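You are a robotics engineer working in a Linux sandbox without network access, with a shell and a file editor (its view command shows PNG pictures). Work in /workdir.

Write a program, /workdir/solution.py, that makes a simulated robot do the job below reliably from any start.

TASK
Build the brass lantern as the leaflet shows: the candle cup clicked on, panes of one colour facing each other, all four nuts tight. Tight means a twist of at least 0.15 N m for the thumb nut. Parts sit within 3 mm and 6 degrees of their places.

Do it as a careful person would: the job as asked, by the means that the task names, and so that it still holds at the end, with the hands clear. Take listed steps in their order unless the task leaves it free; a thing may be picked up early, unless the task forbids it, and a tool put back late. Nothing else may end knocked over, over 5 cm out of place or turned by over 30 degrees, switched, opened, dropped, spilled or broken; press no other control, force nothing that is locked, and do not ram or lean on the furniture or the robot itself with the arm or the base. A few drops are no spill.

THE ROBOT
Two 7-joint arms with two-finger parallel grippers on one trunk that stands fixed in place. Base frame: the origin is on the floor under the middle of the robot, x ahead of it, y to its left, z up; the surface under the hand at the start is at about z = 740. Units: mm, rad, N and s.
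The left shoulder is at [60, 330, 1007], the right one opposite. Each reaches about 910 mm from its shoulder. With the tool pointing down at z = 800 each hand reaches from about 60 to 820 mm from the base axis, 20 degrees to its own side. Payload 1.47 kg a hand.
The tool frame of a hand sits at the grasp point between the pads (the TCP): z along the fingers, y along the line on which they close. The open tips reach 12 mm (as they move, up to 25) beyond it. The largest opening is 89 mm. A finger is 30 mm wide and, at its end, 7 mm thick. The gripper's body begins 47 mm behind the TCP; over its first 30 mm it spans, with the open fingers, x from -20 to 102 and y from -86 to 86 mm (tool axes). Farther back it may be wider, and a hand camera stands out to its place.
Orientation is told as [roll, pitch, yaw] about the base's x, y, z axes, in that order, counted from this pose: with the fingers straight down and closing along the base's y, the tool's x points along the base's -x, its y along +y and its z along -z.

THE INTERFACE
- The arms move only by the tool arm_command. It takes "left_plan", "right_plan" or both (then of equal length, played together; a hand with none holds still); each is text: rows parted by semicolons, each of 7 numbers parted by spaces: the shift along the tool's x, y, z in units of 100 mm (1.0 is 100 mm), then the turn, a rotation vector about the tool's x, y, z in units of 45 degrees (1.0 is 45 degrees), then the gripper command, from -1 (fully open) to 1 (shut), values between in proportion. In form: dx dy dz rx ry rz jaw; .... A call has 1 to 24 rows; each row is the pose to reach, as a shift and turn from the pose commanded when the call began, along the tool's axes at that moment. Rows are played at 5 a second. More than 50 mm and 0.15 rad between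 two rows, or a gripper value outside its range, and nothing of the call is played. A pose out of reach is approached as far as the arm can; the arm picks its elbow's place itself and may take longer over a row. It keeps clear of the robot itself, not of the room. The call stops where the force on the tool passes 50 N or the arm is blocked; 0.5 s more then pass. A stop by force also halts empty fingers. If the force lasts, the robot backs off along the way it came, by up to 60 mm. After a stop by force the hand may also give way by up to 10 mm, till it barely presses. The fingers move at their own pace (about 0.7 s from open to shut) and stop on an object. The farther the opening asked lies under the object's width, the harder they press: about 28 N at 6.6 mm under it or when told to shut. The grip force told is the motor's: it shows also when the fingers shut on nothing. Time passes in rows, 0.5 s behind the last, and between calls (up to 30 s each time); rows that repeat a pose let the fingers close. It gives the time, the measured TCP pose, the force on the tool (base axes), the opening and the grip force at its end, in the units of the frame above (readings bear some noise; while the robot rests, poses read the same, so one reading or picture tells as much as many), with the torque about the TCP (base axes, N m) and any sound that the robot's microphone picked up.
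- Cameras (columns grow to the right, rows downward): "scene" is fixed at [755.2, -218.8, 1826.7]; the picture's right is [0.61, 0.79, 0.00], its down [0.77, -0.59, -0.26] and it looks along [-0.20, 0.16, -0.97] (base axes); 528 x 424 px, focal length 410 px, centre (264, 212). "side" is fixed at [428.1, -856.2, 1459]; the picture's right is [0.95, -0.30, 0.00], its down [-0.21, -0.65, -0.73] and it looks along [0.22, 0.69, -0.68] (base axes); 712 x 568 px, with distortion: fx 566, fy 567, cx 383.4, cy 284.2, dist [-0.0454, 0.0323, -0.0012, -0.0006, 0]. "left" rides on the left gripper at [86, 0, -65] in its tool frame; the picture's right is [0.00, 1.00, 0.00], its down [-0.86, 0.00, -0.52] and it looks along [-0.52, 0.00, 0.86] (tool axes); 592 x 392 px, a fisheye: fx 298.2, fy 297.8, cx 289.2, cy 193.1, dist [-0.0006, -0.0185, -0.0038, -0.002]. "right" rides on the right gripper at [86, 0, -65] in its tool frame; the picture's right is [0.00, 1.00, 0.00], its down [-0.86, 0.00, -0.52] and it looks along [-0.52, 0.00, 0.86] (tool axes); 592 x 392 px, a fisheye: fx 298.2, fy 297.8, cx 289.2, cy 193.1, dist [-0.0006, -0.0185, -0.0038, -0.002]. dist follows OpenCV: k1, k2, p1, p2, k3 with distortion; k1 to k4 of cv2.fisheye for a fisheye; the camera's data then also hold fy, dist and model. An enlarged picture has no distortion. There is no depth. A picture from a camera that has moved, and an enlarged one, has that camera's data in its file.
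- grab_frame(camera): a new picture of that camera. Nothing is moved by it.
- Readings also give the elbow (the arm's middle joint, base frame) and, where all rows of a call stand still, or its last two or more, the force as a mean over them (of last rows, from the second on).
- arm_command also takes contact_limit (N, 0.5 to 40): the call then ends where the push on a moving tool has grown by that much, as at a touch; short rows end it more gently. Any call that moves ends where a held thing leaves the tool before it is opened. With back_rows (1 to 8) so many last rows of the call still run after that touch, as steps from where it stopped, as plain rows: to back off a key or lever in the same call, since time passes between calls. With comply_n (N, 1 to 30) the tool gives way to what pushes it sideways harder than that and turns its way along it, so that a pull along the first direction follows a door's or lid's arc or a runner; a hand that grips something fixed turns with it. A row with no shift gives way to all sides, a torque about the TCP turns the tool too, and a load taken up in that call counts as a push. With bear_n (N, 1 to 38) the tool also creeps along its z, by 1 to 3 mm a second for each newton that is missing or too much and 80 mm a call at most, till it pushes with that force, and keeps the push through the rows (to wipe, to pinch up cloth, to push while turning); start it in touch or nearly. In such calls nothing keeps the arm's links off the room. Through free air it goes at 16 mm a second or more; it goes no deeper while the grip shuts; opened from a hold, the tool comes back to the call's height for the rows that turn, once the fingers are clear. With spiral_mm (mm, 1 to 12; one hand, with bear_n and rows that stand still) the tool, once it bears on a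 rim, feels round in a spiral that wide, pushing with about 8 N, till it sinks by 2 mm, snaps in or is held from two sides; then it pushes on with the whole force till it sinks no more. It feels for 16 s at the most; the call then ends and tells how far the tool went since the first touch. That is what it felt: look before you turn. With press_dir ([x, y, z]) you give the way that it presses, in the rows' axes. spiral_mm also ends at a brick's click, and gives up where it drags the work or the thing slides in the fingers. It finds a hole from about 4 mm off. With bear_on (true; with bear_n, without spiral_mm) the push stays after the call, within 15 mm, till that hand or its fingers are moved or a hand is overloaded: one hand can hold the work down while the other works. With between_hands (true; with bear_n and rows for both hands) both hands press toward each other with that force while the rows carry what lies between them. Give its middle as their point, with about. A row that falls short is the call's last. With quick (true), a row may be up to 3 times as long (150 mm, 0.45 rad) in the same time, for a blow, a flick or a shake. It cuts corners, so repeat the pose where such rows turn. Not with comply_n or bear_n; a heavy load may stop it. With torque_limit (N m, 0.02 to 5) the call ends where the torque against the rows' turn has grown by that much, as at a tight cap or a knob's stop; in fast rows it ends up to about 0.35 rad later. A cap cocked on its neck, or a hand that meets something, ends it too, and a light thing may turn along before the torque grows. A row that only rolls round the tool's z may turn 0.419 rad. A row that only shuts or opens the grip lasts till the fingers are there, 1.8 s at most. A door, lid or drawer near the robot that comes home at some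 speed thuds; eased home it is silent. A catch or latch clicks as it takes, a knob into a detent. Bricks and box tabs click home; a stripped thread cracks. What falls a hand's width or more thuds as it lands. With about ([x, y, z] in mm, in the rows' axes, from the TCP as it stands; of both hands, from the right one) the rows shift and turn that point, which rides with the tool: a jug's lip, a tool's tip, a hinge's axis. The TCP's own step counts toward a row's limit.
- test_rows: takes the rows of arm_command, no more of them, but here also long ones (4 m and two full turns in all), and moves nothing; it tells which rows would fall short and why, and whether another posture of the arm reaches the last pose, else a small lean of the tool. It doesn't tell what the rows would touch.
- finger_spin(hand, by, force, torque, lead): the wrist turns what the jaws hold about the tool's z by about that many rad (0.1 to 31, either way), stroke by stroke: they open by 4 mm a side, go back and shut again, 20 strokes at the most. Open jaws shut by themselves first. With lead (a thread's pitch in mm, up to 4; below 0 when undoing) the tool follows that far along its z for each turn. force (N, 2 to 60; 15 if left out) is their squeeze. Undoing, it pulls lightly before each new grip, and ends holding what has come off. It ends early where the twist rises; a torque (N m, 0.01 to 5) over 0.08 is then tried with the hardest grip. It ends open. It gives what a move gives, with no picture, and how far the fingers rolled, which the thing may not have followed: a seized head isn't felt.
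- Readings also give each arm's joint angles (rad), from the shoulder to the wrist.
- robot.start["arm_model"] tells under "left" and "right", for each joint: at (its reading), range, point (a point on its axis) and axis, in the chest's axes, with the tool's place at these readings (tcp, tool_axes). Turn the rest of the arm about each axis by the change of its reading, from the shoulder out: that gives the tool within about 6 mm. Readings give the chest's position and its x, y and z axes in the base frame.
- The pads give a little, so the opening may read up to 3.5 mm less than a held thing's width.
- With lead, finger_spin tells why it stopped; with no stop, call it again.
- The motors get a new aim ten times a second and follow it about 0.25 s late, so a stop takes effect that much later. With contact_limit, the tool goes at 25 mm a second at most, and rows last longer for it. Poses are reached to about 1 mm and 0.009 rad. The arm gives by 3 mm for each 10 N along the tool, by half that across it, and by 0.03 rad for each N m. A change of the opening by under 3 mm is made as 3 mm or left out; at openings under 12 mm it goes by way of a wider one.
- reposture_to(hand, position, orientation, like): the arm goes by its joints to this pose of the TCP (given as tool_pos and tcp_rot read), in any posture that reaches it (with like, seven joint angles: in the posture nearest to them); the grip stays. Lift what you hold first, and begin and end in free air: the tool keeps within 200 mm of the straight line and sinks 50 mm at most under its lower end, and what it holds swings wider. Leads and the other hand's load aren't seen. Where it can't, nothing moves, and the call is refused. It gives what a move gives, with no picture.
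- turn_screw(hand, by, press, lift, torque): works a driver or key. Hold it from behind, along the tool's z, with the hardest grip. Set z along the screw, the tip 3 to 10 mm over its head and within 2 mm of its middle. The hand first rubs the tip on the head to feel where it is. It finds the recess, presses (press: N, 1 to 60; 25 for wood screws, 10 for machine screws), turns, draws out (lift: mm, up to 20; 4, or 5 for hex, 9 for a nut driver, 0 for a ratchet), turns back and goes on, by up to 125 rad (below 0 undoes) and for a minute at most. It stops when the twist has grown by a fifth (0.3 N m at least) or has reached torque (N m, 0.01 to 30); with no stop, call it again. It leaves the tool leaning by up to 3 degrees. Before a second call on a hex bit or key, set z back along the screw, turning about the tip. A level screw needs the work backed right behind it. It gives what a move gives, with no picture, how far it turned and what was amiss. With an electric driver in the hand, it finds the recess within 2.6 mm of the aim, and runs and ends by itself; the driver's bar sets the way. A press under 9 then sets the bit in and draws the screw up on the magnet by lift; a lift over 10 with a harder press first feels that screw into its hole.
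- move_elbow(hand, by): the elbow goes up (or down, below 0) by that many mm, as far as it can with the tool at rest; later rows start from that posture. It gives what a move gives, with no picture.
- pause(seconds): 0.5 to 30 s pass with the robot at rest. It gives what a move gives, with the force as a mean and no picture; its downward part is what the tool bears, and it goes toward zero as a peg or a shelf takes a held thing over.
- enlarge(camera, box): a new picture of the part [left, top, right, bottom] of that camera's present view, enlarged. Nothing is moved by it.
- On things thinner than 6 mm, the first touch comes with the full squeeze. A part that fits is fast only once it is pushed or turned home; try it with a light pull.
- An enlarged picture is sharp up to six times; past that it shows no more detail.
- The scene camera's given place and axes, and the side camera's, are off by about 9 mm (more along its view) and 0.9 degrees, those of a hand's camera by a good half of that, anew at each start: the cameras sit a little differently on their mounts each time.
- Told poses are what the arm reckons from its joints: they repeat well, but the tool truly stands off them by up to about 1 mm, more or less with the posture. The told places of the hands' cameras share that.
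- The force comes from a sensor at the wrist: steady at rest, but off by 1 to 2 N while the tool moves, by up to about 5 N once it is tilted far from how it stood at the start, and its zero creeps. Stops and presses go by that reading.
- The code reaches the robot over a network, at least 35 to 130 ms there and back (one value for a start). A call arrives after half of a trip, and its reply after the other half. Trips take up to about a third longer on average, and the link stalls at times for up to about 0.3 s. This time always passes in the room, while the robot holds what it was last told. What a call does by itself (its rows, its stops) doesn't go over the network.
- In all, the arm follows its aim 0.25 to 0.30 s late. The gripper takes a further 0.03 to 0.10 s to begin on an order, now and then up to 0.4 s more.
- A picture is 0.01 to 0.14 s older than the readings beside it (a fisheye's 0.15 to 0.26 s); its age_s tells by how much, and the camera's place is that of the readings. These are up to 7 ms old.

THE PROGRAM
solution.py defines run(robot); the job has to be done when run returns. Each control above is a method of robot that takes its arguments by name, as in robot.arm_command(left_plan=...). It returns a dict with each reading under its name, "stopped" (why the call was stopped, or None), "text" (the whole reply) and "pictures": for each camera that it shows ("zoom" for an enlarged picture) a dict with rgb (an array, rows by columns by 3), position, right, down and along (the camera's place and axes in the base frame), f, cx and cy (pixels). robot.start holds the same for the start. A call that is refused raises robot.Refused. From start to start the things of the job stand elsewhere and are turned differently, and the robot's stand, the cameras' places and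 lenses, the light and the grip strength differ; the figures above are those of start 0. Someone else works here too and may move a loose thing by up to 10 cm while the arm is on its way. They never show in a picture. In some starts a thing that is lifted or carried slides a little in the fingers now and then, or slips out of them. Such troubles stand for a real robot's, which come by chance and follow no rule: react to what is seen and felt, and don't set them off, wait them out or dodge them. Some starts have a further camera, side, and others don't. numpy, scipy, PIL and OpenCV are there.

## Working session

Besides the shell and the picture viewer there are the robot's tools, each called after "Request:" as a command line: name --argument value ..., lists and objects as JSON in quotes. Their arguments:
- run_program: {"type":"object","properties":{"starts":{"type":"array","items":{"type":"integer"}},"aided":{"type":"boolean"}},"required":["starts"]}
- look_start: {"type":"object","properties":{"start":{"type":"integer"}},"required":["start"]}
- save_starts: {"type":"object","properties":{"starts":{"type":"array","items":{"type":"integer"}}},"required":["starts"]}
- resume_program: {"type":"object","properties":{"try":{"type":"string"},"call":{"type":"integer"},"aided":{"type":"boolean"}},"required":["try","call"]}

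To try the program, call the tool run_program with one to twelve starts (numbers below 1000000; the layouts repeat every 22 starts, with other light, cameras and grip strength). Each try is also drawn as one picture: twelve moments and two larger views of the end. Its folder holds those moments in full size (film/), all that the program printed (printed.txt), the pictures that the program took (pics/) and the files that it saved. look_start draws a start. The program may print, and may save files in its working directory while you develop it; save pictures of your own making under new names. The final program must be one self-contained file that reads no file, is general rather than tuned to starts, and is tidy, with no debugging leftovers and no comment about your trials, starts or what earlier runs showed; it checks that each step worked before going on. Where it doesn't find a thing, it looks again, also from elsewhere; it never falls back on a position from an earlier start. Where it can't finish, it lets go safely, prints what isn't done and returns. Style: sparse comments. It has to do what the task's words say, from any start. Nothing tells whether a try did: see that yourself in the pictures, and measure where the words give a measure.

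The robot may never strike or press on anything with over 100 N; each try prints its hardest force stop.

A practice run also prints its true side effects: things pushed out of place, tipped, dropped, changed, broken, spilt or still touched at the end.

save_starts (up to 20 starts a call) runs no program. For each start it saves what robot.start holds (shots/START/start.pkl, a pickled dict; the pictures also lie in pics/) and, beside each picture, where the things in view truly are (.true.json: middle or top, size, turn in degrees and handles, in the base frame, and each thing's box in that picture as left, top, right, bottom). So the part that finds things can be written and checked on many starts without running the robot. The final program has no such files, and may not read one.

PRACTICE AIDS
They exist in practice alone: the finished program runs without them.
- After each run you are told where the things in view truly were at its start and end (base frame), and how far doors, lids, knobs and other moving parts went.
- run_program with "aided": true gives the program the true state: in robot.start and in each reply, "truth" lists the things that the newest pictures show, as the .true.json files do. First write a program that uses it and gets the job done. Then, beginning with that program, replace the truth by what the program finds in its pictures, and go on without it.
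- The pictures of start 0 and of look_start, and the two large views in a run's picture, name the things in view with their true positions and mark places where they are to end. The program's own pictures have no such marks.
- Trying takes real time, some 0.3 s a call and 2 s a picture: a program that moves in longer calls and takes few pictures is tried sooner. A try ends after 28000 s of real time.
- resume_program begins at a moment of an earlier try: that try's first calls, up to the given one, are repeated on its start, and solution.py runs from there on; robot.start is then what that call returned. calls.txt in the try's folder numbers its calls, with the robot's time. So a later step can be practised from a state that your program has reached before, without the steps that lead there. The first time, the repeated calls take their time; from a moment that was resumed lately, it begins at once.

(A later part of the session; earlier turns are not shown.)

```bash
cd /workdir; ls; wc -l src/* dev/*
```

```text
__pycache__
dev
pics
runs
shots
solution.py
src
start0
v
    75 src/a_base.py
    82 src/b_shape.py
   137 src/c_parts.py
   200 src/d_fit.py
   220 src/e_hand.py
   229 src/f_find.py
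   132 src/g_plan.py
   567 src/h_job.py
    35 dev/ba.py
     2 dev/build.sh
    44 dev/cam.py
    30 dev/d1.py
    59 dev/d2.py
    21 dev/d3.py
    17 dev/d4.py
    28 dev/dbg.py
    12 dev/dbg0.py
    39 dev/dims.py
    60 dev/e1.py
    30 dev/e2.py
    10 dev/e3.py
    22 dev/e4.py
     9 dev/ed.py
    11 dev/m.py
    52 dev/off.py
    11 dev/ortho.py
    12 dev/t1.py
     7 dev/t10.py
    10 dev/t11.py
    38 dev/t2.py
     8 dev/t3.py
    29 dev/t4.py
    33 dev/t5.py
    12 dev/t6.py
    46 dev/t7.py
    25 dev/t8.py
    11 dev/t9.py
    76 dev/trace.py
    41 dev/x0.py
    73 dev/x1.py
  2555 total
```

```bash
cd /workdir; cat src/a_base.py src/b_shape.py src/c_parts.py
```

```text
"""Builds the brass lantern: cup, candle, posts, pierced panels, panes, roof, thumb nuts."""
from collections import namedtuple
from copy import copy
from functools import lru_cache
from itertools import product

import cv2
import numpy as np
from numpy.linalg import inv, norm
from scipy.optimize import least_squares
from scipy.spatial import cKDTree
from scipy.spatial.transform import Rotation

TABLE = 740.0
BOARD = 749.0
X, Y, Z = np.eye(3)
DEG = np.pi / 180
RANDOM = np.random.default_rng(0)


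# ---------------------------------------------------------------- geometry

def rot(vector):
    return Rotation.from_rotvec(vector).as_matrix()


def rotvec(R):
    return Rotation.from_matrix(R[:3, :3]).as_rotvec()


def frame(p=(0, 0, 0), R=np.eye(3)):
    T = np.eye(4)
    T[:3, :3], T[:3, 3] = R, p
    return T


def shift(x=0.0, y=0.0, z=0.0):
    return frame((x, y, z))


def turn(axis, angle):
    return frame(R=rot(axis * angle))


def apply(T, points):
    return np.asarray(points, float) @ T[:3, :3].T + T[:3, 3]


def unit(v):
    return v / (norm(v, axis=-1, keepdims=True) + 1e-12)


def dot(a, b):
    return (a * b).sum(-1)


def wrap(angle, period=2 * np.pi):
    return (angle + period / 2) % period - period / 2


def heading(v):
    return np.arctan2(v[1], v[0])


def upright(T, height=0.0):
    """The pose without its tilt, taken out about the point at that height."""
    return frame(apply(T, height * Z) - height * Z) @ turn(Z, heading(T[:3, 0]))


def between(a, b):
    """The shortest rotation vector that takes direction a to direction b."""
    axis = np.cross(a, b)
    return unit(axis) * np.arctan2(norm(axis), a @ b)


# ---------------------------------------------------------------- shapes

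class Shape:
    """Convex solids for hiding and clearance, and points on edges for fitting to pictures."""

    def __init__(self, spacing=1.5):
        self.spacing = spacing
        self.solids, self.rows = [], []

    def line(self, a, b, left, right=None, smooth=False):
        a, b = np.asarray(a, float), np.asarray(b, float)
        count = int(norm(b - a) / self.spacing + 0.8)
        for t in (np.arange(count) + 0.5) / count:
            self.rows.append([*(a + (b - a) * t), *unit(b - a), *left, *(left if right is None else right), smooth])

    def loop(self, points, normal):
        for a, b in zip(points, np.roll(points, -1, 0)):
            self.line(a, b, normal)

    def stack(self, levels, edges=True):
        """A solid through a pile of polygons, each counter-clockwise seen from the next."""
        levels = np.asarray(levels, float)
        axis = unit(np.cross(levels[0, 1] - levels[0, 0], levels[0, 2] - levels[0, 1]))
        along = np.roll(levels, -1, 1) - levels
        faces = unit(np.cross(along[:-1], levels[1:] - levels[:-1]))
        count = levels.shape[1]
        for low, high, sides in zip(levels, levels[1:], faces):
            if (high[0] - low[0]) @ axis > 0.01:
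                step = max(1, count // 16)
                normals = np.vstack([sides[::step], -axis, axis])
                corners = np.vstack([low[::step], high[::step]])
                self.solids.append((normals, (np.vstack([low, high]) @ normals.T).max(0), corners))
        if edges:
            caps = np.concatenate([np.tile(-axis, (1, count, 1)), faces, np.tile(axis, (1, count, 1))])
            for i, level in enumerate(levels):
                for j in range(count):
                    under, over = caps[i, j], caps[i + 1, j]
                    self.line(level[j], level[j] + along[i, j], under, over, under @ over > 0.9)
                    if i < len(faces):
                        beside = faces[i, j - 1]
                        self.line(level[j], levels[i + 1, j], beside, over, beside @ over > 0.8)
        return self

    def lathe(self, profile, sides=32, at=(0, 0), edges=True):
        return self.stack([polygon(r, z, sides, at) for r, z in profile], edges)

    def box(self, low, high, edges=False):
        (a, b, c), (d, e, f) = np.minimum(low, high), np.maximum(low, high)
        return self.stack([[(a, b, z), (d, b, z), (d, e, z), (a, e, z)] for z in (c, f)], edges)

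    def done(self):
        rows = np.array(self.rows, float).reshape(-1, 13)
        self.points, self.tangents, self.left, self.right = (rows[:, i:i + 3] for i in (0, 3, 6, 9))
        self.smooth = rows[:, 12] > 0
        self.corners = np.vstack([solid[2] for solid in self.solids])
        halves = np.vstack([(c + np.roll(c, k, 0)) / 2 for _, _, c in self.solids for k in (1, len(c) // 2)])
        self.hull = np.vstack([self.corners, halves, self.points[::4]])
        self.middle = (self.corners.min(0) + self.corners.max(0)) / 2
        self.radius = norm(self.corners - self.middle, axis=1).max()
        return self

    def hides(self, eye, points):
        hidden = np.zeros(len(points), bool)
        for normals, offsets, _ in self.solids:
            gap = offsets - 0.15 - normals @ eye
            rate = (points - eye) @ normals.T
            with np.errstate(divide="ignore", invalid="ignore"):
                t = gap / rate
            enter = np.where(rate < 0, t, 0).max(1)
            hidden |= np.maximum(enter, 0) < np.minimum(np.where(rate > 0, t, 1).min(1), 1)
        return hidden

    def distance(self, points):
        return np.min([(points @ normals.T - offsets).max(1) for normals, offsets, _ in self.solids], 0)


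def polygon(r, z, sides=32, at=(0, 0)):
    angles = (np.arange(sides) + 0.5) * 2 * np.pi / sides
    r = r / np.cos(np.pi / sides) if sides == 4 else r
    return np.c_[at[0] + r * np.cos(angles), at[1] + r * np.sin(angles), np.full(sides, z)]


RODS = np.array([(50, 50), (50, -50), (-50, 50), (-50, -50)], float)
RING, PEGS = (-85, 72), list(product((5, 75), (67, 133)))
HOLDERS = [(x, y) for x in (-99, -33, 33, 99) for y in (-60, 60)]
FLOOR_Z, POST_TOP_Z, ROOF_TOP_Z, ROD_TOP_Z = 24.0, 134.0, 137.0, 152.0


def foot_shape():
    shape = Shape(2).lathe([(69.9, 3.2), (69.9, 9.2)], 4).lathe([(68.1, 12.1), (63, FLOOR_Z)], 4)
    shape.box((-60, -60, 0), (60, 60, 12))
    for at in RODS:
        shape.lathe([(3, FLOOR_Z), (3, 131.8)], 4, at).lathe([(3, 131.8), (3, 150.4), (2, ROD_TOP_Z)], 16, at)
    return shape.lathe([(4, FLOOR_Z), (4, 31.8), (2.8, 33)], 16).done()


def cup_shape():
    shape = Shape().lathe([(19, 0), (19, 10)]).lathe([(13.5, 10), (13.5, 27)])
    shape.loop(polygon(11.9, 27), Z)
    return shape.done()


def post_shape():
    shape = Shape().lathe([(9, 0), (9, 110)], 4, edges=False)
    for quarter in range(4):
        R = rot(Z * quarter * np.pi / 2)
        shape.line(R @ [9, 9, 0], R @ [9, 9, 110], R @ X, R @ Y)
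        for side in (1, -1):
            shape.line(R @ [9, 2 * side, 5], R @ [9, 2 * side, 105], R @ X)
        for z, out in ((0, -Z), (110, Z)):
            shape.line(R @ [5.5, -3.75, z], R @ [5.5, 3.75, z], out)
            shape.line(R @ [4.45, -4.45, z], R @ [4.45, 4.45, z], out)
            for side in (1, -1):
                mouth = R @ [9, 3.75 * side, z]
                shape.line(mouth, R @ [9, 9 * side, z], R @ X, out)
                shape.line(mouth, R @ [9, 2 * side, z] - 5 * out, R @ X)
                shape.line(mouth, R @ [5.5, 3.75 * side, z], out)
    return shape.done()


def sheet_shape(height, pierced):
    outline = [(-42.5, 0), (42.5, 0), (44, 5), (44, height - 5),
               (42.5, height), (-42.5, height), (-44, height - 5), (-44, 5)]
    shape = Shape(2).stack([[(x, y, z) for x, z in outline] for y in (1.5, -1.5)])
    for x in np.arange(-28, 29, 14) if pierced else ():
        for y in (1.5, -1.5):
            shape.loop(np.array([(x - 4.5, y, 18), (x, y, 8), (x + 4.5, y, 18), (x, y, 28)]), unit(y * Y))
    return shape.done()


def roof_shape():
    shape = Shape(2).lathe([(64, 0), (64, 3)], 4)
    for at in RODS:
        shape.loop(polygon(4, 3, 16, at), Z)
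    shape.lathe([(34, 3), (33.5, 20), (30, 30), (23, 38), (11, 45)], 16, edges=False)
    return shape.lathe([(12, 45), (12, 67.3), (6, 72), (0.5, 74)]).done()


def nut_shape():
    shape = Shape().lathe([(7.4, 0), (7.4, 12)]).lathe([(12.4, 12), (12.4, 24)]).lathe([(11, 24), (1, 33)])
    shape.loop(polygon(3.8, 0, 16), -Z)
    return shape.done()


def board_shape():
    shape = Shape(3).box((-125, -160, 0), (125, 160, 9), edges=True).lathe([(14.5, 9), (14.5, 22)], 16, RING)
    shape.loop(polygon(11, 22, 16, RING), Z)
    for at in PEGS:
        shape.lathe([(3, 9), (3, 45)], 4, at, edges=False)
    return shape.done()


def rack_shape():
    shape = Shape(4).box((-125, -125, 0), (125, 125, 9), edges=True)
    for x, y in HOLDERS:
        shape.box((x - 6, y - 49, 9), (x + 6, y + 49, 23), edges=True)
    return shape.done()


SHAPES = {
    "foot": foot_shape(), "cup": cup_shape(), "post": post_shape(), "roof": roof_shape(),
    "candle": Shape().lathe([(8.5, 0), (10.5, 2), (10.5, 58), (8.5, 60)]).done(),
    "panel": sheet_shape(36, True), "pane": sheet_shape(72, False),
    "nut": nut_shape(), "board": board_shape(), "rack": rack_shape(),
}


def merged(items):
    """One shape out of several (shape, pose) pairs."""
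    whole = Shape()
    whole.rows = np.vstack([np.c_[apply(T, s.points), np.hstack([v @ T[:3, :3].T for v in (s.tangents, s.left, s.right)]),
                                  s.smooth] for s, T in items])
    for shape, T in items:
        for normals, offsets, corners in shape.solids:
            turned = normals @ T[:3, :3].T
            whole.solids.append((turned, offsets + turned @ T[:3, 3], apply(T, corners)))
    return whole.done()


def tip_depth(opening):
    """How far the fingertips reach beyond the TCP."""
    return np.sqrt(55 ** 2 - (opening / 2 - 9) ** 2) - 29.9


@lru_cache(maxsize=None)
def gripper_shape(opening):
    shape, tip, y = Shape(), tip_depth(opening), opening / 2
    for side in (1, -1):
        shape.stack([[(-x, side * y, z), (x, side * y, z), (x, side * (y + 7), z), (-x, side * (y + 7), z)][::side]
                     for x, z in ((15, tip - 38), (15, tip - 3), (12, tip))], edges=False)
        shape.box((-9, side * y, tip - 38), (9, side * (y + 13), tip - 9))
        link = [(y + 1, tip - 37), (y + 16, tip - 38), (51 + 0.8 * y, tip - 60 - 0.4 * y),
                (51 + 0.8 * y, tip - 74 - 0.3 * y), (45, -92), (min(y + 1, 22), -47)]
        shape.stack([[(x, side * v, z) for v, z in link[::-side]] for x in (16, -16)], edges=False)
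    shape.stack([[(-x, -51, z), (x, -51, z), (x, 51, z), (-x, 51, z)] for x, z in ((38, -155), (24, -47))], edges=False)
    shape.lathe([(95, -300), (95, -215), (48, -190), (48, -155)], 8, edges=False)
    for half, outline in ((15, [(72, -78), (97, -64), (108, -88), (88, -102)]),
                          (6, [(32, -114), (78, -86), (84, -96), (32, -128)])):
        shape.stack([[(x, v, z) for x, z in outline] for v in (-half, half)], edges=False)
    return shape.done()


@lru_cache(maxsize=None)
def finger_shape(opening):
    """What of the gripper can hide things from its own camera."""
    shape = Shape()
    shape.solids = gripper_shape(opening).solids[:9]
    return shape.done()


def finger_outline():
    """The edges of the wide open fingers that their camera sees against the room."""
    shape, y = Shape(0.7).box((-1, -1, -1), (1, 1, 1)), 44.42
    for side in (1, -1):
        for line in (((15, y + 6.9, 2), (15, y + 6.9, 8)), ((15, y + 2, 9.7), (15, y + 5.5, 9.7)),
                     ((-10, y, 10.5), (10, y, 10.5)), ((-15.1, y, -20), (-15.1, y, 7))):
            shape.line(*np.array(line) * [1, side, 1], X)
    shape.done().radius = 50
    return shape
```

```bash
cd /workdir; cat src/d_fit.py src/e_hand.py
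```

```text
# ---------------------------------------------------------------- pictures

LENS_TILT = 31.2 * DEG
LENS = frame((86, 0, -65), np.array([[0, 1, 0], [-np.cos(LENS_TILT), 0, -np.sin(LENS_TILT)],
                                     [-np.sin(LENS_TILT), 0, np.cos(LENS_TILT)]]).T)


class View:
    """A hand camera's picture; mount is the camera's true place relative to its told one."""

    def __init__(self, picture, mount, opening=89.0, table=None):
        self.rgb = np.ascontiguousarray(picture["rgb"])
        self.focal = np.array([picture["f"], picture.get("fy", picture["f"])])
        self.centre = np.array([picture["cx"], picture["cy"]]) - 0.5
        self.dist = picture["dist"] if picture.get("model") == "fisheye" else None
        u, _, vt = np.linalg.svd(np.array([picture["right"], picture["down"], picture["along"]]).T)
        self.told = frame(picture["position"], u @ vt)
        self.tool = self.told @ inv(LENS)
        self.pose = self.told @ mount
        self.table, self.fingers = table, [(finger_shape(round(opening)), self.tool)]
        self.maps = {}

    @property
    def eye(self):
        return self.pose[:3, 3]

    def bend(self, angle):
        return 1 + angle ** 2 * np.polyval(self.dist[::-1], angle ** 2)

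    def project(self, points):
        v = (points - self.eye) @ self.pose[:3, :3]
        if self.dist is None:
            return v[..., :2] / np.maximum(v[..., 2:], 1e-3) * self.focal + self.centre
        r = np.hypot(v[..., :1], v[..., 1:2]) + 1e-9
        angle = np.minimum(np.arctan2(r, v[..., 2:]), 1.4)
        return v[..., :2] / r * angle * self.bend(angle) * self.focal + self.centre

    def rays(self, pixels):
        """Directions in the camera's axes."""
        x = (pixels - self.centre) / self.focal
        if self.dist is None:
            return unit(np.c_[x, np.ones(len(x))])
        angle = r = norm(x, axis=1, keepdims=True)
        for _ in range(10):
            angle = r / self.bend(angle)
        return np.c_[unit(x) * np.sin(angle), np.cos(angle)]

    def inside(self, pixels, margin=3):
        within = ((pixels > margin) & (pixels < np.array(self.rgb.shape[1::-1]) - 1 - margin)).all(-1)
        return within if self.dist is None else within & (norm(pixels - self.centre, axis=-1) < 0.97 * self.focal[0])

    def image(self, level):
        if level not in self.maps:
            self.maps[level] = (cv2.pyrDown(self.image(level - 1)) if level
                                else cv2.GaussianBlur(self.rgb.astype(np.float32), (0, 0), 0.7))
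        return self.maps[level]

    def grain(self, level):
        """Edge direction per pixel, as a doubled angle whose length saturates with contrast."""
        if ("grain", level) not in self.maps:
            gx, gy = (cv2.Sobel(self.image(level), cv2.CV_32F, *d, scale=1 / 8) for d in ((1, 0), (0, 1)))
            xx, xy, yy = (gx * gx).sum(2), (gx * gy).sum(2), (gy * gy).sum(2)
            field = np.dstack([xx - yy, 2 * xy]) / (xx + yy + 60)[..., None]
            self.maps["grain", level] = cv2.GaussianBlur(field, (0, 0), 0.6)
        return self.maps["grain", level]


def lookup(image, pixels):
    flat = pixels.astype(np.float32).reshape(len(pixels), -1, 2)
    values = cv2.remap(image, flat, None, cv2.INTER_LINEAR, borderMode=cv2.BORDER_REPLICATE)
    return values.reshape(pixels.shape[:-1] + image.shape[2:])


class Edges:
    """The edge points of a shape that a view shows, and how they move when the shape does."""

    def __init__(self, view, shape, pose, others=(), most=400):
        self.view = view
        eye = apply(inv(pose), view.eye)
        sight = eye - shape.points
        left, right = (sight * shape.left).sum(1) > 0, (sight * shape.right).sum(1) > 0
        index = np.flatnonzero(np.where(shape.smooth, left ^ right, left | right))
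        points = apply(pose, shape.points[index])
        pixels = view.project(points)
        step = view.project(points + 0.1 * shape.tangents[index] @ pose[:3, :3].T) - pixels
        keep = np.flatnonzero(view.inside(pixels))
        length = np.cumsum(norm(step[keep], axis=1))
        if len(keep):
            stride = max(length[-1] / most, np.percentile(np.diff(length, prepend=0), 80))
            keep = keep[np.diff(length // stride, prepend=-1) > 0]
        keep = keep[~shape.hides(eye, shape.points[index[keep]])]
        self.whole = len(keep)
        ray = apply(pose, shape.middle) - view.eye
        for other, where in [*view.fingers, *others]:
            offset = apply(where, other.middle) - view.eye
            if len(keep) and norm(np.cross(offset, unit(ray))) < other.radius + shape.radius:
                back = inv(where)
                keep = keep[~other.hides(apply(back, view.eye), apply(back, points[keep]))]
        self.index, self.points, self.pixels = index[keep], points[keep], pixels[keep]
        self.along = unit(step[keep])
        self.across = self.along[:, ::-1] * [1, -1]
        self.rate = np.stack([view.project(self.points + 0.1 * a) - self.pixels for a in (X, Y, Z)], 2) / 0.1
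        self.scale = np.median(norm(self.rate, axis=(1, 2))) / 2 ** 0.5 if len(keep) else 1.0

    def motion(self, pivot):
        """Pixel shift per step along, and per turn about, the axes of the pivot frame."""
        swing = np.cross((self.points - pivot[:3, 3])[:, None], self.rate)
        return np.concatenate([self.rate @ pivot[:3, :3], swing @ pivot[:3, :3]], 2)

    def level(self, blur):
        return int(np.clip(np.round(np.log2(blur * self.scale)), 0, 4))

    def agreement(self, blur, pixels=None):
        level = self.level(blur)
        field = lookup(self.view.grain(level), (self.pixels[None] if pixels is None else pixels) / 2 ** level)
        nx, ny = self.across.T
        return field[..., 0] * (nx * nx - ny * ny) + field[..., 1] * (2 * nx * ny)

    def offsets(self, reach):
        """Signed pixel distances to the likeliest edge across each point, and a trust in each."""
        level = self.level(reach / 4)
        size = 2 ** level
        reach = max(reach * self.scale / size, 1.5)
        steps = np.arange(-np.ceil(reach) - 2, np.ceil(reach) + 2.1, 0.5)
        grid = (self.pixels[:, None, None] / size + steps[:, None, None] * self.across[:, None, None]
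                + np.array([-1.5, 0, 1.5])[:, None] * self.along[:, None, None])
        profile = lookup(self.view.image(level), grid).mean(2)
        slope = norm(profile[:, 2:] - profile[:, :-2], axis=2)
        before, middle, after = slope[:, :-2], slope[:, 1:-1], slope[:, 2:]
        steps = steps[2:-2]
        trust = middle ** 2 / (middle ** 2 + 36) * ((middle >= before) & (middle > after))
        merit = trust * middle ** 0.25 * np.exp(-(steps / reach) ** 2)
        best = np.arange(len(merit)), merit.argmax(1)
        fine = 0.25 * (after[best] - before[best]) / np.maximum(2 * middle[best] - before[best] - after[best], 1e-6)
        return (steps[best[1]] + np.clip(fine, -0.5, 0.5)) * size, trust[best]


class Fit:
    """Fits a shape's pose to views. spread: the prior's deviations along and about the pivot's axes."""

    def __init__(self, shape, pose, views, others, spread, pivot=None):
        self.shape, self.views, self.others = shape, views, others
        self.spread = np.array(spread, float) * [1, 1, 1, DEG, DEG, DEG]
        self.pivot = frame(apply(pose, shape.middle)) if pivot is None else pivot
        self.first, self.step = pose, np.zeros(6)
        self.score = 0.0

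    @property
    def pose(self):
        return self.pivot @ frame(self.step[:3], rot(self.step[3:])) @ inv(self.pivot) @ self.first

    def edges(self, most):
        found = [Edges(view, self.shape, self.pose, self.others, most) for view in self.views]
        pivot = self.pivot @ shift(*self.step[:3])
        return [(e, e.motion(pivot)) for e in found if len(e.index) > 5]

    def search(self, blur, count=1200):
        """Random search over the prior's range, narrowing round the best few."""
        edges = self.edges(160)
        if not edges:
            return self
        width = np.minimum(2.5 * self.spread, 1e3)
        fine = np.minimum(self.spread, blur * np.r_[1, 1, 1, [1.5 / self.shape.radius] * 3])
        tries = RANDOM.uniform(-1, 1, (count, 6)) * width - self.step
        tries[0] = 0
        for blur, width in ((blur, fine), (blur / 2, fine / 2), (blur / 3, fine / 4), (blur / 4, fine)):
            score = sum(e.agreement(blur, e.pixels + (m @ tries.T).transpose(2, 0, 1)).sum(1) for e, m in edges)
            score /= sum(len(e.index) for e, _ in edges)
            score -= 0.003 * (((self.step + tries) / (self.spread + 1e-9)) ** 2).sum(1)
            best = tries[np.argsort(-score)[:12]]
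            tries = np.vstack([best, np.repeat(best, 24, 0) + RANDOM.normal(size=(288, 6)) * width])
        self.step, self.score = self.step + best[0], score.max()
        return self

    def refine(self, reaches=(1.5, 1.0, 0.6, 0.4)):
        for reach in reaches:
            rows, misses, trusts = [], [], []
            for e, motion in self.edges(500):
                offset, trust = e.offsets(reach)
                noise = 0.4 + 0.25 * reach * e.scale
                rows.append((e.across[:, :, None] * motion).sum(1) * self.spread / noise)
                misses.append(offset / noise)
                trusts.append(trust)
            if not rows:
                self.score = 0.0
                return self
            rows, misses, trusts = np.vstack(rows), np.concatenate(misses), np.concatenate(trusts)
            now, change = self.step / (self.spread + 1e-12), np.zeros(6)
            for _ in range(6):
                weight = 0.25 * trusts / (1 + (misses - rows @ change) ** 2 / 2) ** 2
                normal = rows.T @ (rows * weight[:, None]) + np.eye(6)
                change = np.linalg.solve(normal, rows.T @ (weight * misses) - now)
            self.step = self.step + change * self.spread
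            self.doubt = np.sqrt(np.diag(inv(normal))) * self.spread
        edges = [e for e, _ in self.edges(500)]
        enough = max(sum(len(e.index) for e in edges), 0.4 * sum(e.whole for e in edges), 30)
        self.score = sum(e.agreement(0.3).sum() for e in edges) / enough
        return self


# ---------------------------------------------------------------- hands

DOWN = np.diag([1.0, -1.0, -1.0])
WIDEST = 88.9


def tool_pose(p, swing, lean=(0, 0, 0)):
    """Fingers down and the camera towards the heading swing, then leant by a level rotation vector."""
    return frame(p, rot(lean) @ rot(Z * swing) @ DOWN)


def swing_and_lean(T, near):
    lean = between(-Z, T[:3, 2])
    return near + wrap(heading(rot(-lean) @ T[:3, 0]) - near), lean


class Mishap(Exception):
    """Something that a new look and another try may put right; part is a thing whose place is in doubt."""

    def __init__(self, text, part=None):
        super().__init__(text)
        self.part = part


class NoWay(Mishap):
    """No grasp takes the part from where it is to where it is wanted."""


class Hand:
    def __init__(self, robot, name, readings):
        self.robot, self.name, self.readings = robot, name, readings
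        self.side = 1 if name == "left" else -1
        self.shoulder = np.array(readings["chest position"]) + robot.start["arm_model"][name]["point"][0]
        self.lens = robot.start["pictures"][name]
        self.mount, self.table = np.eye(4), None
        self.width, self.load, self.grasp = WIDEST, None, None
        self.aim, self.role = self.pose, "working"

    def call(self, control, **arguments):
        reply = getattr(self.robot, control)(**arguments)
        self.readings.update(reply)
        return reply

    def read(self, what):
        return np.array(self.readings[f"{self.name}_{what}"], float)

    @property
    def pose(self):
        R = Rotation.from_euler("xyz", self.read("tcp_rot")).as_matrix() @ np.diag([-1.0, 1, -1])
        return frame(self.read("tool_pos"), R)

    @property
    def opening(self):
        return float(self.read("opening"))

    @property
    def in_hand(self):
        return inv(self.grasp.pose)

    @property
    def twisted(self):
        forearm, bend = self.read("joint angles")[4:6]
        return abs(forearm) > 1.8 or bend < -0.3

    def bearing(self, T):
        return heading(T[:3, 3] - self.shoulder)

    def posture(self, T):
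        """With the elbow up: the reach to spare in mm, the wrist's bend and roll, and the forearm's twist."""
        z = T[..., :3, 2]
        forearm = flange = T[..., :3, 3] - 247 * z - self.shoulder
        for _ in range(3):
            out = unit(forearm - dot(forearm, z)[..., None] * z)
            wrist = flange - 76 * out
            reach, way = norm(wrist, axis=-1, keepdims=True), unit(wrist)
            drop = np.arccos(np.minimum((351 ** 2 + reach ** 2 - 298 ** 2) / (702 * reach), 1)) + 12.75 * DEG
            forearm = np.cos(drop) * way - np.sin(drop) * unit(Z - way * way[..., 2:])
        roll = np.arctan2(dot(out, T[..., :3, 1]), dot(out, T[..., :3, 0]))
        bend = dot(forearm, z)
        twist = dot(unit(z - bend[..., None] * forearm), unit(forearm * forearm[..., 2:] - Z))
        return 649 - reach[..., 0], np.arccos(np.clip(bend, -1, 1)), roll, np.arccos(np.clip(twist, -1, 1))

    def strain(self, T):
        """How awkward a pose is; infinite if the arm can't take it."""
        spare, bend, roll, twist = self.posture(T)
        lean = np.arccos(np.clip(-T[..., 2, 2], -1, 1))
        cost = (lean ** 2 + 0.3 * (np.maximum(40 - spare, 0) / 30) ** 2 + 2 * np.maximum(0.45 - bend, 0)
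                + 0.02 * roll ** 2 + 0.3 * np.maximum(abs(roll) - 2, 0) + 0.5 * np.maximum(twist - 1.1, 0))
        possible = (spare > 5) & (abs(roll) < 2.55) & (abs(bend - 1.2) < 1) & (twist < 1.6) & (lean < 1.4)
        return np.where(possible, cost, np.inf)

    def within_reach(self, T):
        for _ in range(40):
            if self.posture(T)[0] > 8:
                break
            T = frame(5 * unit((self.shoulder - T[:3, 3]) * [1, 1, 0])) @ T
        return T

    def path(self, goals, stride, sweep, start=None):
        """Poses through the goals; the wrist never rolls across its end stop."""
        last = self.aim if start is None else start
        _, _, _, _, forearm, _, wrist = self.read("joint angles")
        roll = self.posture(last)[2] if start is not None or abs(forearm) > 1.2 else self.side * wrist
        swing, lean = swing_and_lean(last, self.bearing(last) + roll)
        poses = []
        for goal in goals:
            to_swing, to_lean = swing_and_lean(goal, self.bearing(goal) + self.posture(goal)[2])
            way = goal[:3, 3] - last[:3, 3]
            count = int(1.25 * max(norm(way) / stride, (abs(to_swing - swing) + norm(to_lean - lean)) / sweep)) + 1
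            for t in np.arange(1, count + 1) / count:
                t -= 0.25 * np.sin(2 * np.pi * t) / (2 * np.pi)
                poses.append(tool_pose(last[:3, 3] + way * t, swing + (to_swing - swing) * t, lean + (to_lean - lean) * t))
            last, swing, lean = goal, to_swing, to_lean
        return poses

    def rows(self, poses):
        steps = [inv(self.aim) @ T for T in poses]
        jaw = np.clip(1 - 2 * self.width / WIDEST, -1, 1)
        text = ";".join(" ".join(f"{v:.5f}" for v in (*s[:3, 3] / 100, *rotvec(s) / (np.pi / 4), jaw)) for s in steps)
        return {self.name + "_plan": text}

    def play(self, poses, **options):
        stopped = self.call("arm_command", **self.rows(poses), **options)["stopped"]
        miss = inv(poses[-1]) @ self.pose
        if not stopped and norm(miss[:3, 3]) + 100 * norm(rotvec(miss)) > 8 + norm(self.read("force")):
            stopped = "fell short"
        self.aim = self.pose if stopped else poses[-1]
        return stopped

    def move(self, *goals, stride=45, sweep=0.14, still=1, **options):
        """Goes through the goals; tells why it was stopped, if it was."""
        poses = self.path(goals, stride, sweep)
        poses += poses[-1:] * still
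        for part in np.array_split(np.array(poses), -(-len(poses) // 24)):
            stopped = self.play(part, **options)
            if stopped:
                return stopped
        return None

    def grip(self, width):
        self.width = width
        self.play([self.aim])
        return self.opening

    def act(self, control, **arguments):
        """A control that moves this hand by itself."""
        reply = self.call(control, hand=self.name, **arguments)
        self.aim = self.pose
        return reply

    def untwist(self):
        like = [*self.read("joint angles")[:4].tolist(), 0, 1.3, 0]
        R = tool_pose((0, 0, 0), self.bearing(self.aim))[:3, :3] @ np.diag([-1.0, 1, -1])
        self.act("reposture_to", position=self.aim[:3, 3].tolist(),
                 orientation=Rotation.from_matrix(R).as_euler("xyz").tolist(), like=like)

    def outlook(self, T):
        """The view from a tool pose, for its geometry only."""
        right, down, along, position = (T @ LENS)[:3].T
        return View(dict(self.lens, position=position, right=right, down=down, along=along), self.mount)

    def picture(self, points=None, margin=8):
        """The camera's whole view, or an enlarged one of the given points."""
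        if points is None:
            picture = self.call("grab_frame", camera=self.name)["pictures"][self.name]
        else:
            pixels = self.outlook(self.pose).project(np.asarray(points))
            size = np.array(self.lens["rgb"].shape[1::-1])
            low, high = np.clip(pixels.min(0) - margin, 0, size - 60), np.clip(pixels.max(0) + margin, 60, size)
            grow = np.maximum(60 - (high - low), 0) / 2
            box = [int(v) for v in (*np.maximum(low - grow, 0), *np.minimum(high + grow, size))]
            picture = self.call("enlarge", camera=self.name, box=box)["pictures"]["zoom"]
        return View(picture, self.mount, self.opening, self.table)


def calibrate(views):
    """The camera's mount, from the open fingers' outline and from features that the views have in common."""
    mean = copy(views[0])
    mean.rgb = np.mean([view.rgb for view in views], 0).astype(np.uint8)
    mean.pose, mean.fingers, mean.maps = LENS, [], {}
    fingers = Fit(finger_outline(), np.eye(4), [mean], [], (6, 5, 7, 0.6, 0.6, 0.6), frame()).search(5, 4000).search(2).refine()
    seen, told = (inv(LENS) @ fingers.pose)[:3, 3], inv(LENS)[:3, 3]

    sift = cv2.SIFT_create(contrastThreshold=0.02, enable_precise_upscale=True)
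    features, pairs = [], []
    for view in views:
        keys, looks = sift.detectAndCompute(cv2.cvtColor(view.rgb, cv2.COLOR_RGB2GRAY), None)
        features.append((np.array([key.pt for key in keys]), looks))
    for i, (pixels, looks) in enumerate(features):
        for j, (pixels2, looks2) in enumerate(features[:i]):
            matches = [(a.queryIdx, a.trainIdx) for a, b in cv2.BFMatcher().knnMatch(looks, looks2, k=2)
                       if a.distance < 0.8 * b.distance]
            a, b = np.array(matches, int).reshape(-1, 2).T
            moved = norm(pixels[a] - pixels2[b], axis=1) > 4
            pairs.append((i, j, views[i].rays(pixels[a[moved]]), views[j].rays(pixels2[b[moved]])))

    def misses(x):
        poses = [view.told @ frame(x[:3] + d[:3], rot(x[3:6] + d[3:])) for view, d in zip(views, x[6:].reshape(-1, 6))]
        out = []
        for i, j, a, b in pairs:
            a, b, base = a @ poses[i][:3, :3].T, b @ poses[j][:3, :3].T, poses[j][:3, 3] - poses[i][:3, 3]
            one, two = np.cross(base, a), np.cross(base, b)
            out.append(300 * (one * b).sum(1) / np.sqrt((one ** 2 + two ** 2).sum(1)))
        return np.concatenate(out)

    def cost(x, noise):
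        miss = misses(x) / noise
        held = (x[:3] + rot(x[3:6]) @ seen - told) / 0.2 * (fingers.score > 0.6)
        return np.r_[np.sign(miss) * np.sqrt(np.log1p(miss ** 2)), x / prior, held]

    prior = np.r_[5, 5, 5, 0.01, 0.01, 0.01, np.tile([0.5, 0.5, 0.5, 0.001, 0.001, 0.001], len(views))]
    x = np.zeros(len(prior))
    for noise in (5, 1.5, 0.6):
        x = least_squares(cost, x, x_scale=prior, args=(noise,), max_nfev=15).x
    mount = frame(x[:3], rot(x[3:6]))
    mean.pose = LENS @ mount
    fingers = Fit(finger_outline(), np.eye(4), [mean], [], (1, 1, 1, 0.05, 0.05, 0.05), frame()).search(1).refine()
    return inv(LENS) @ inv(fingers.pose) @ LENS @ mount if fingers.score > 0.6 else mount
```

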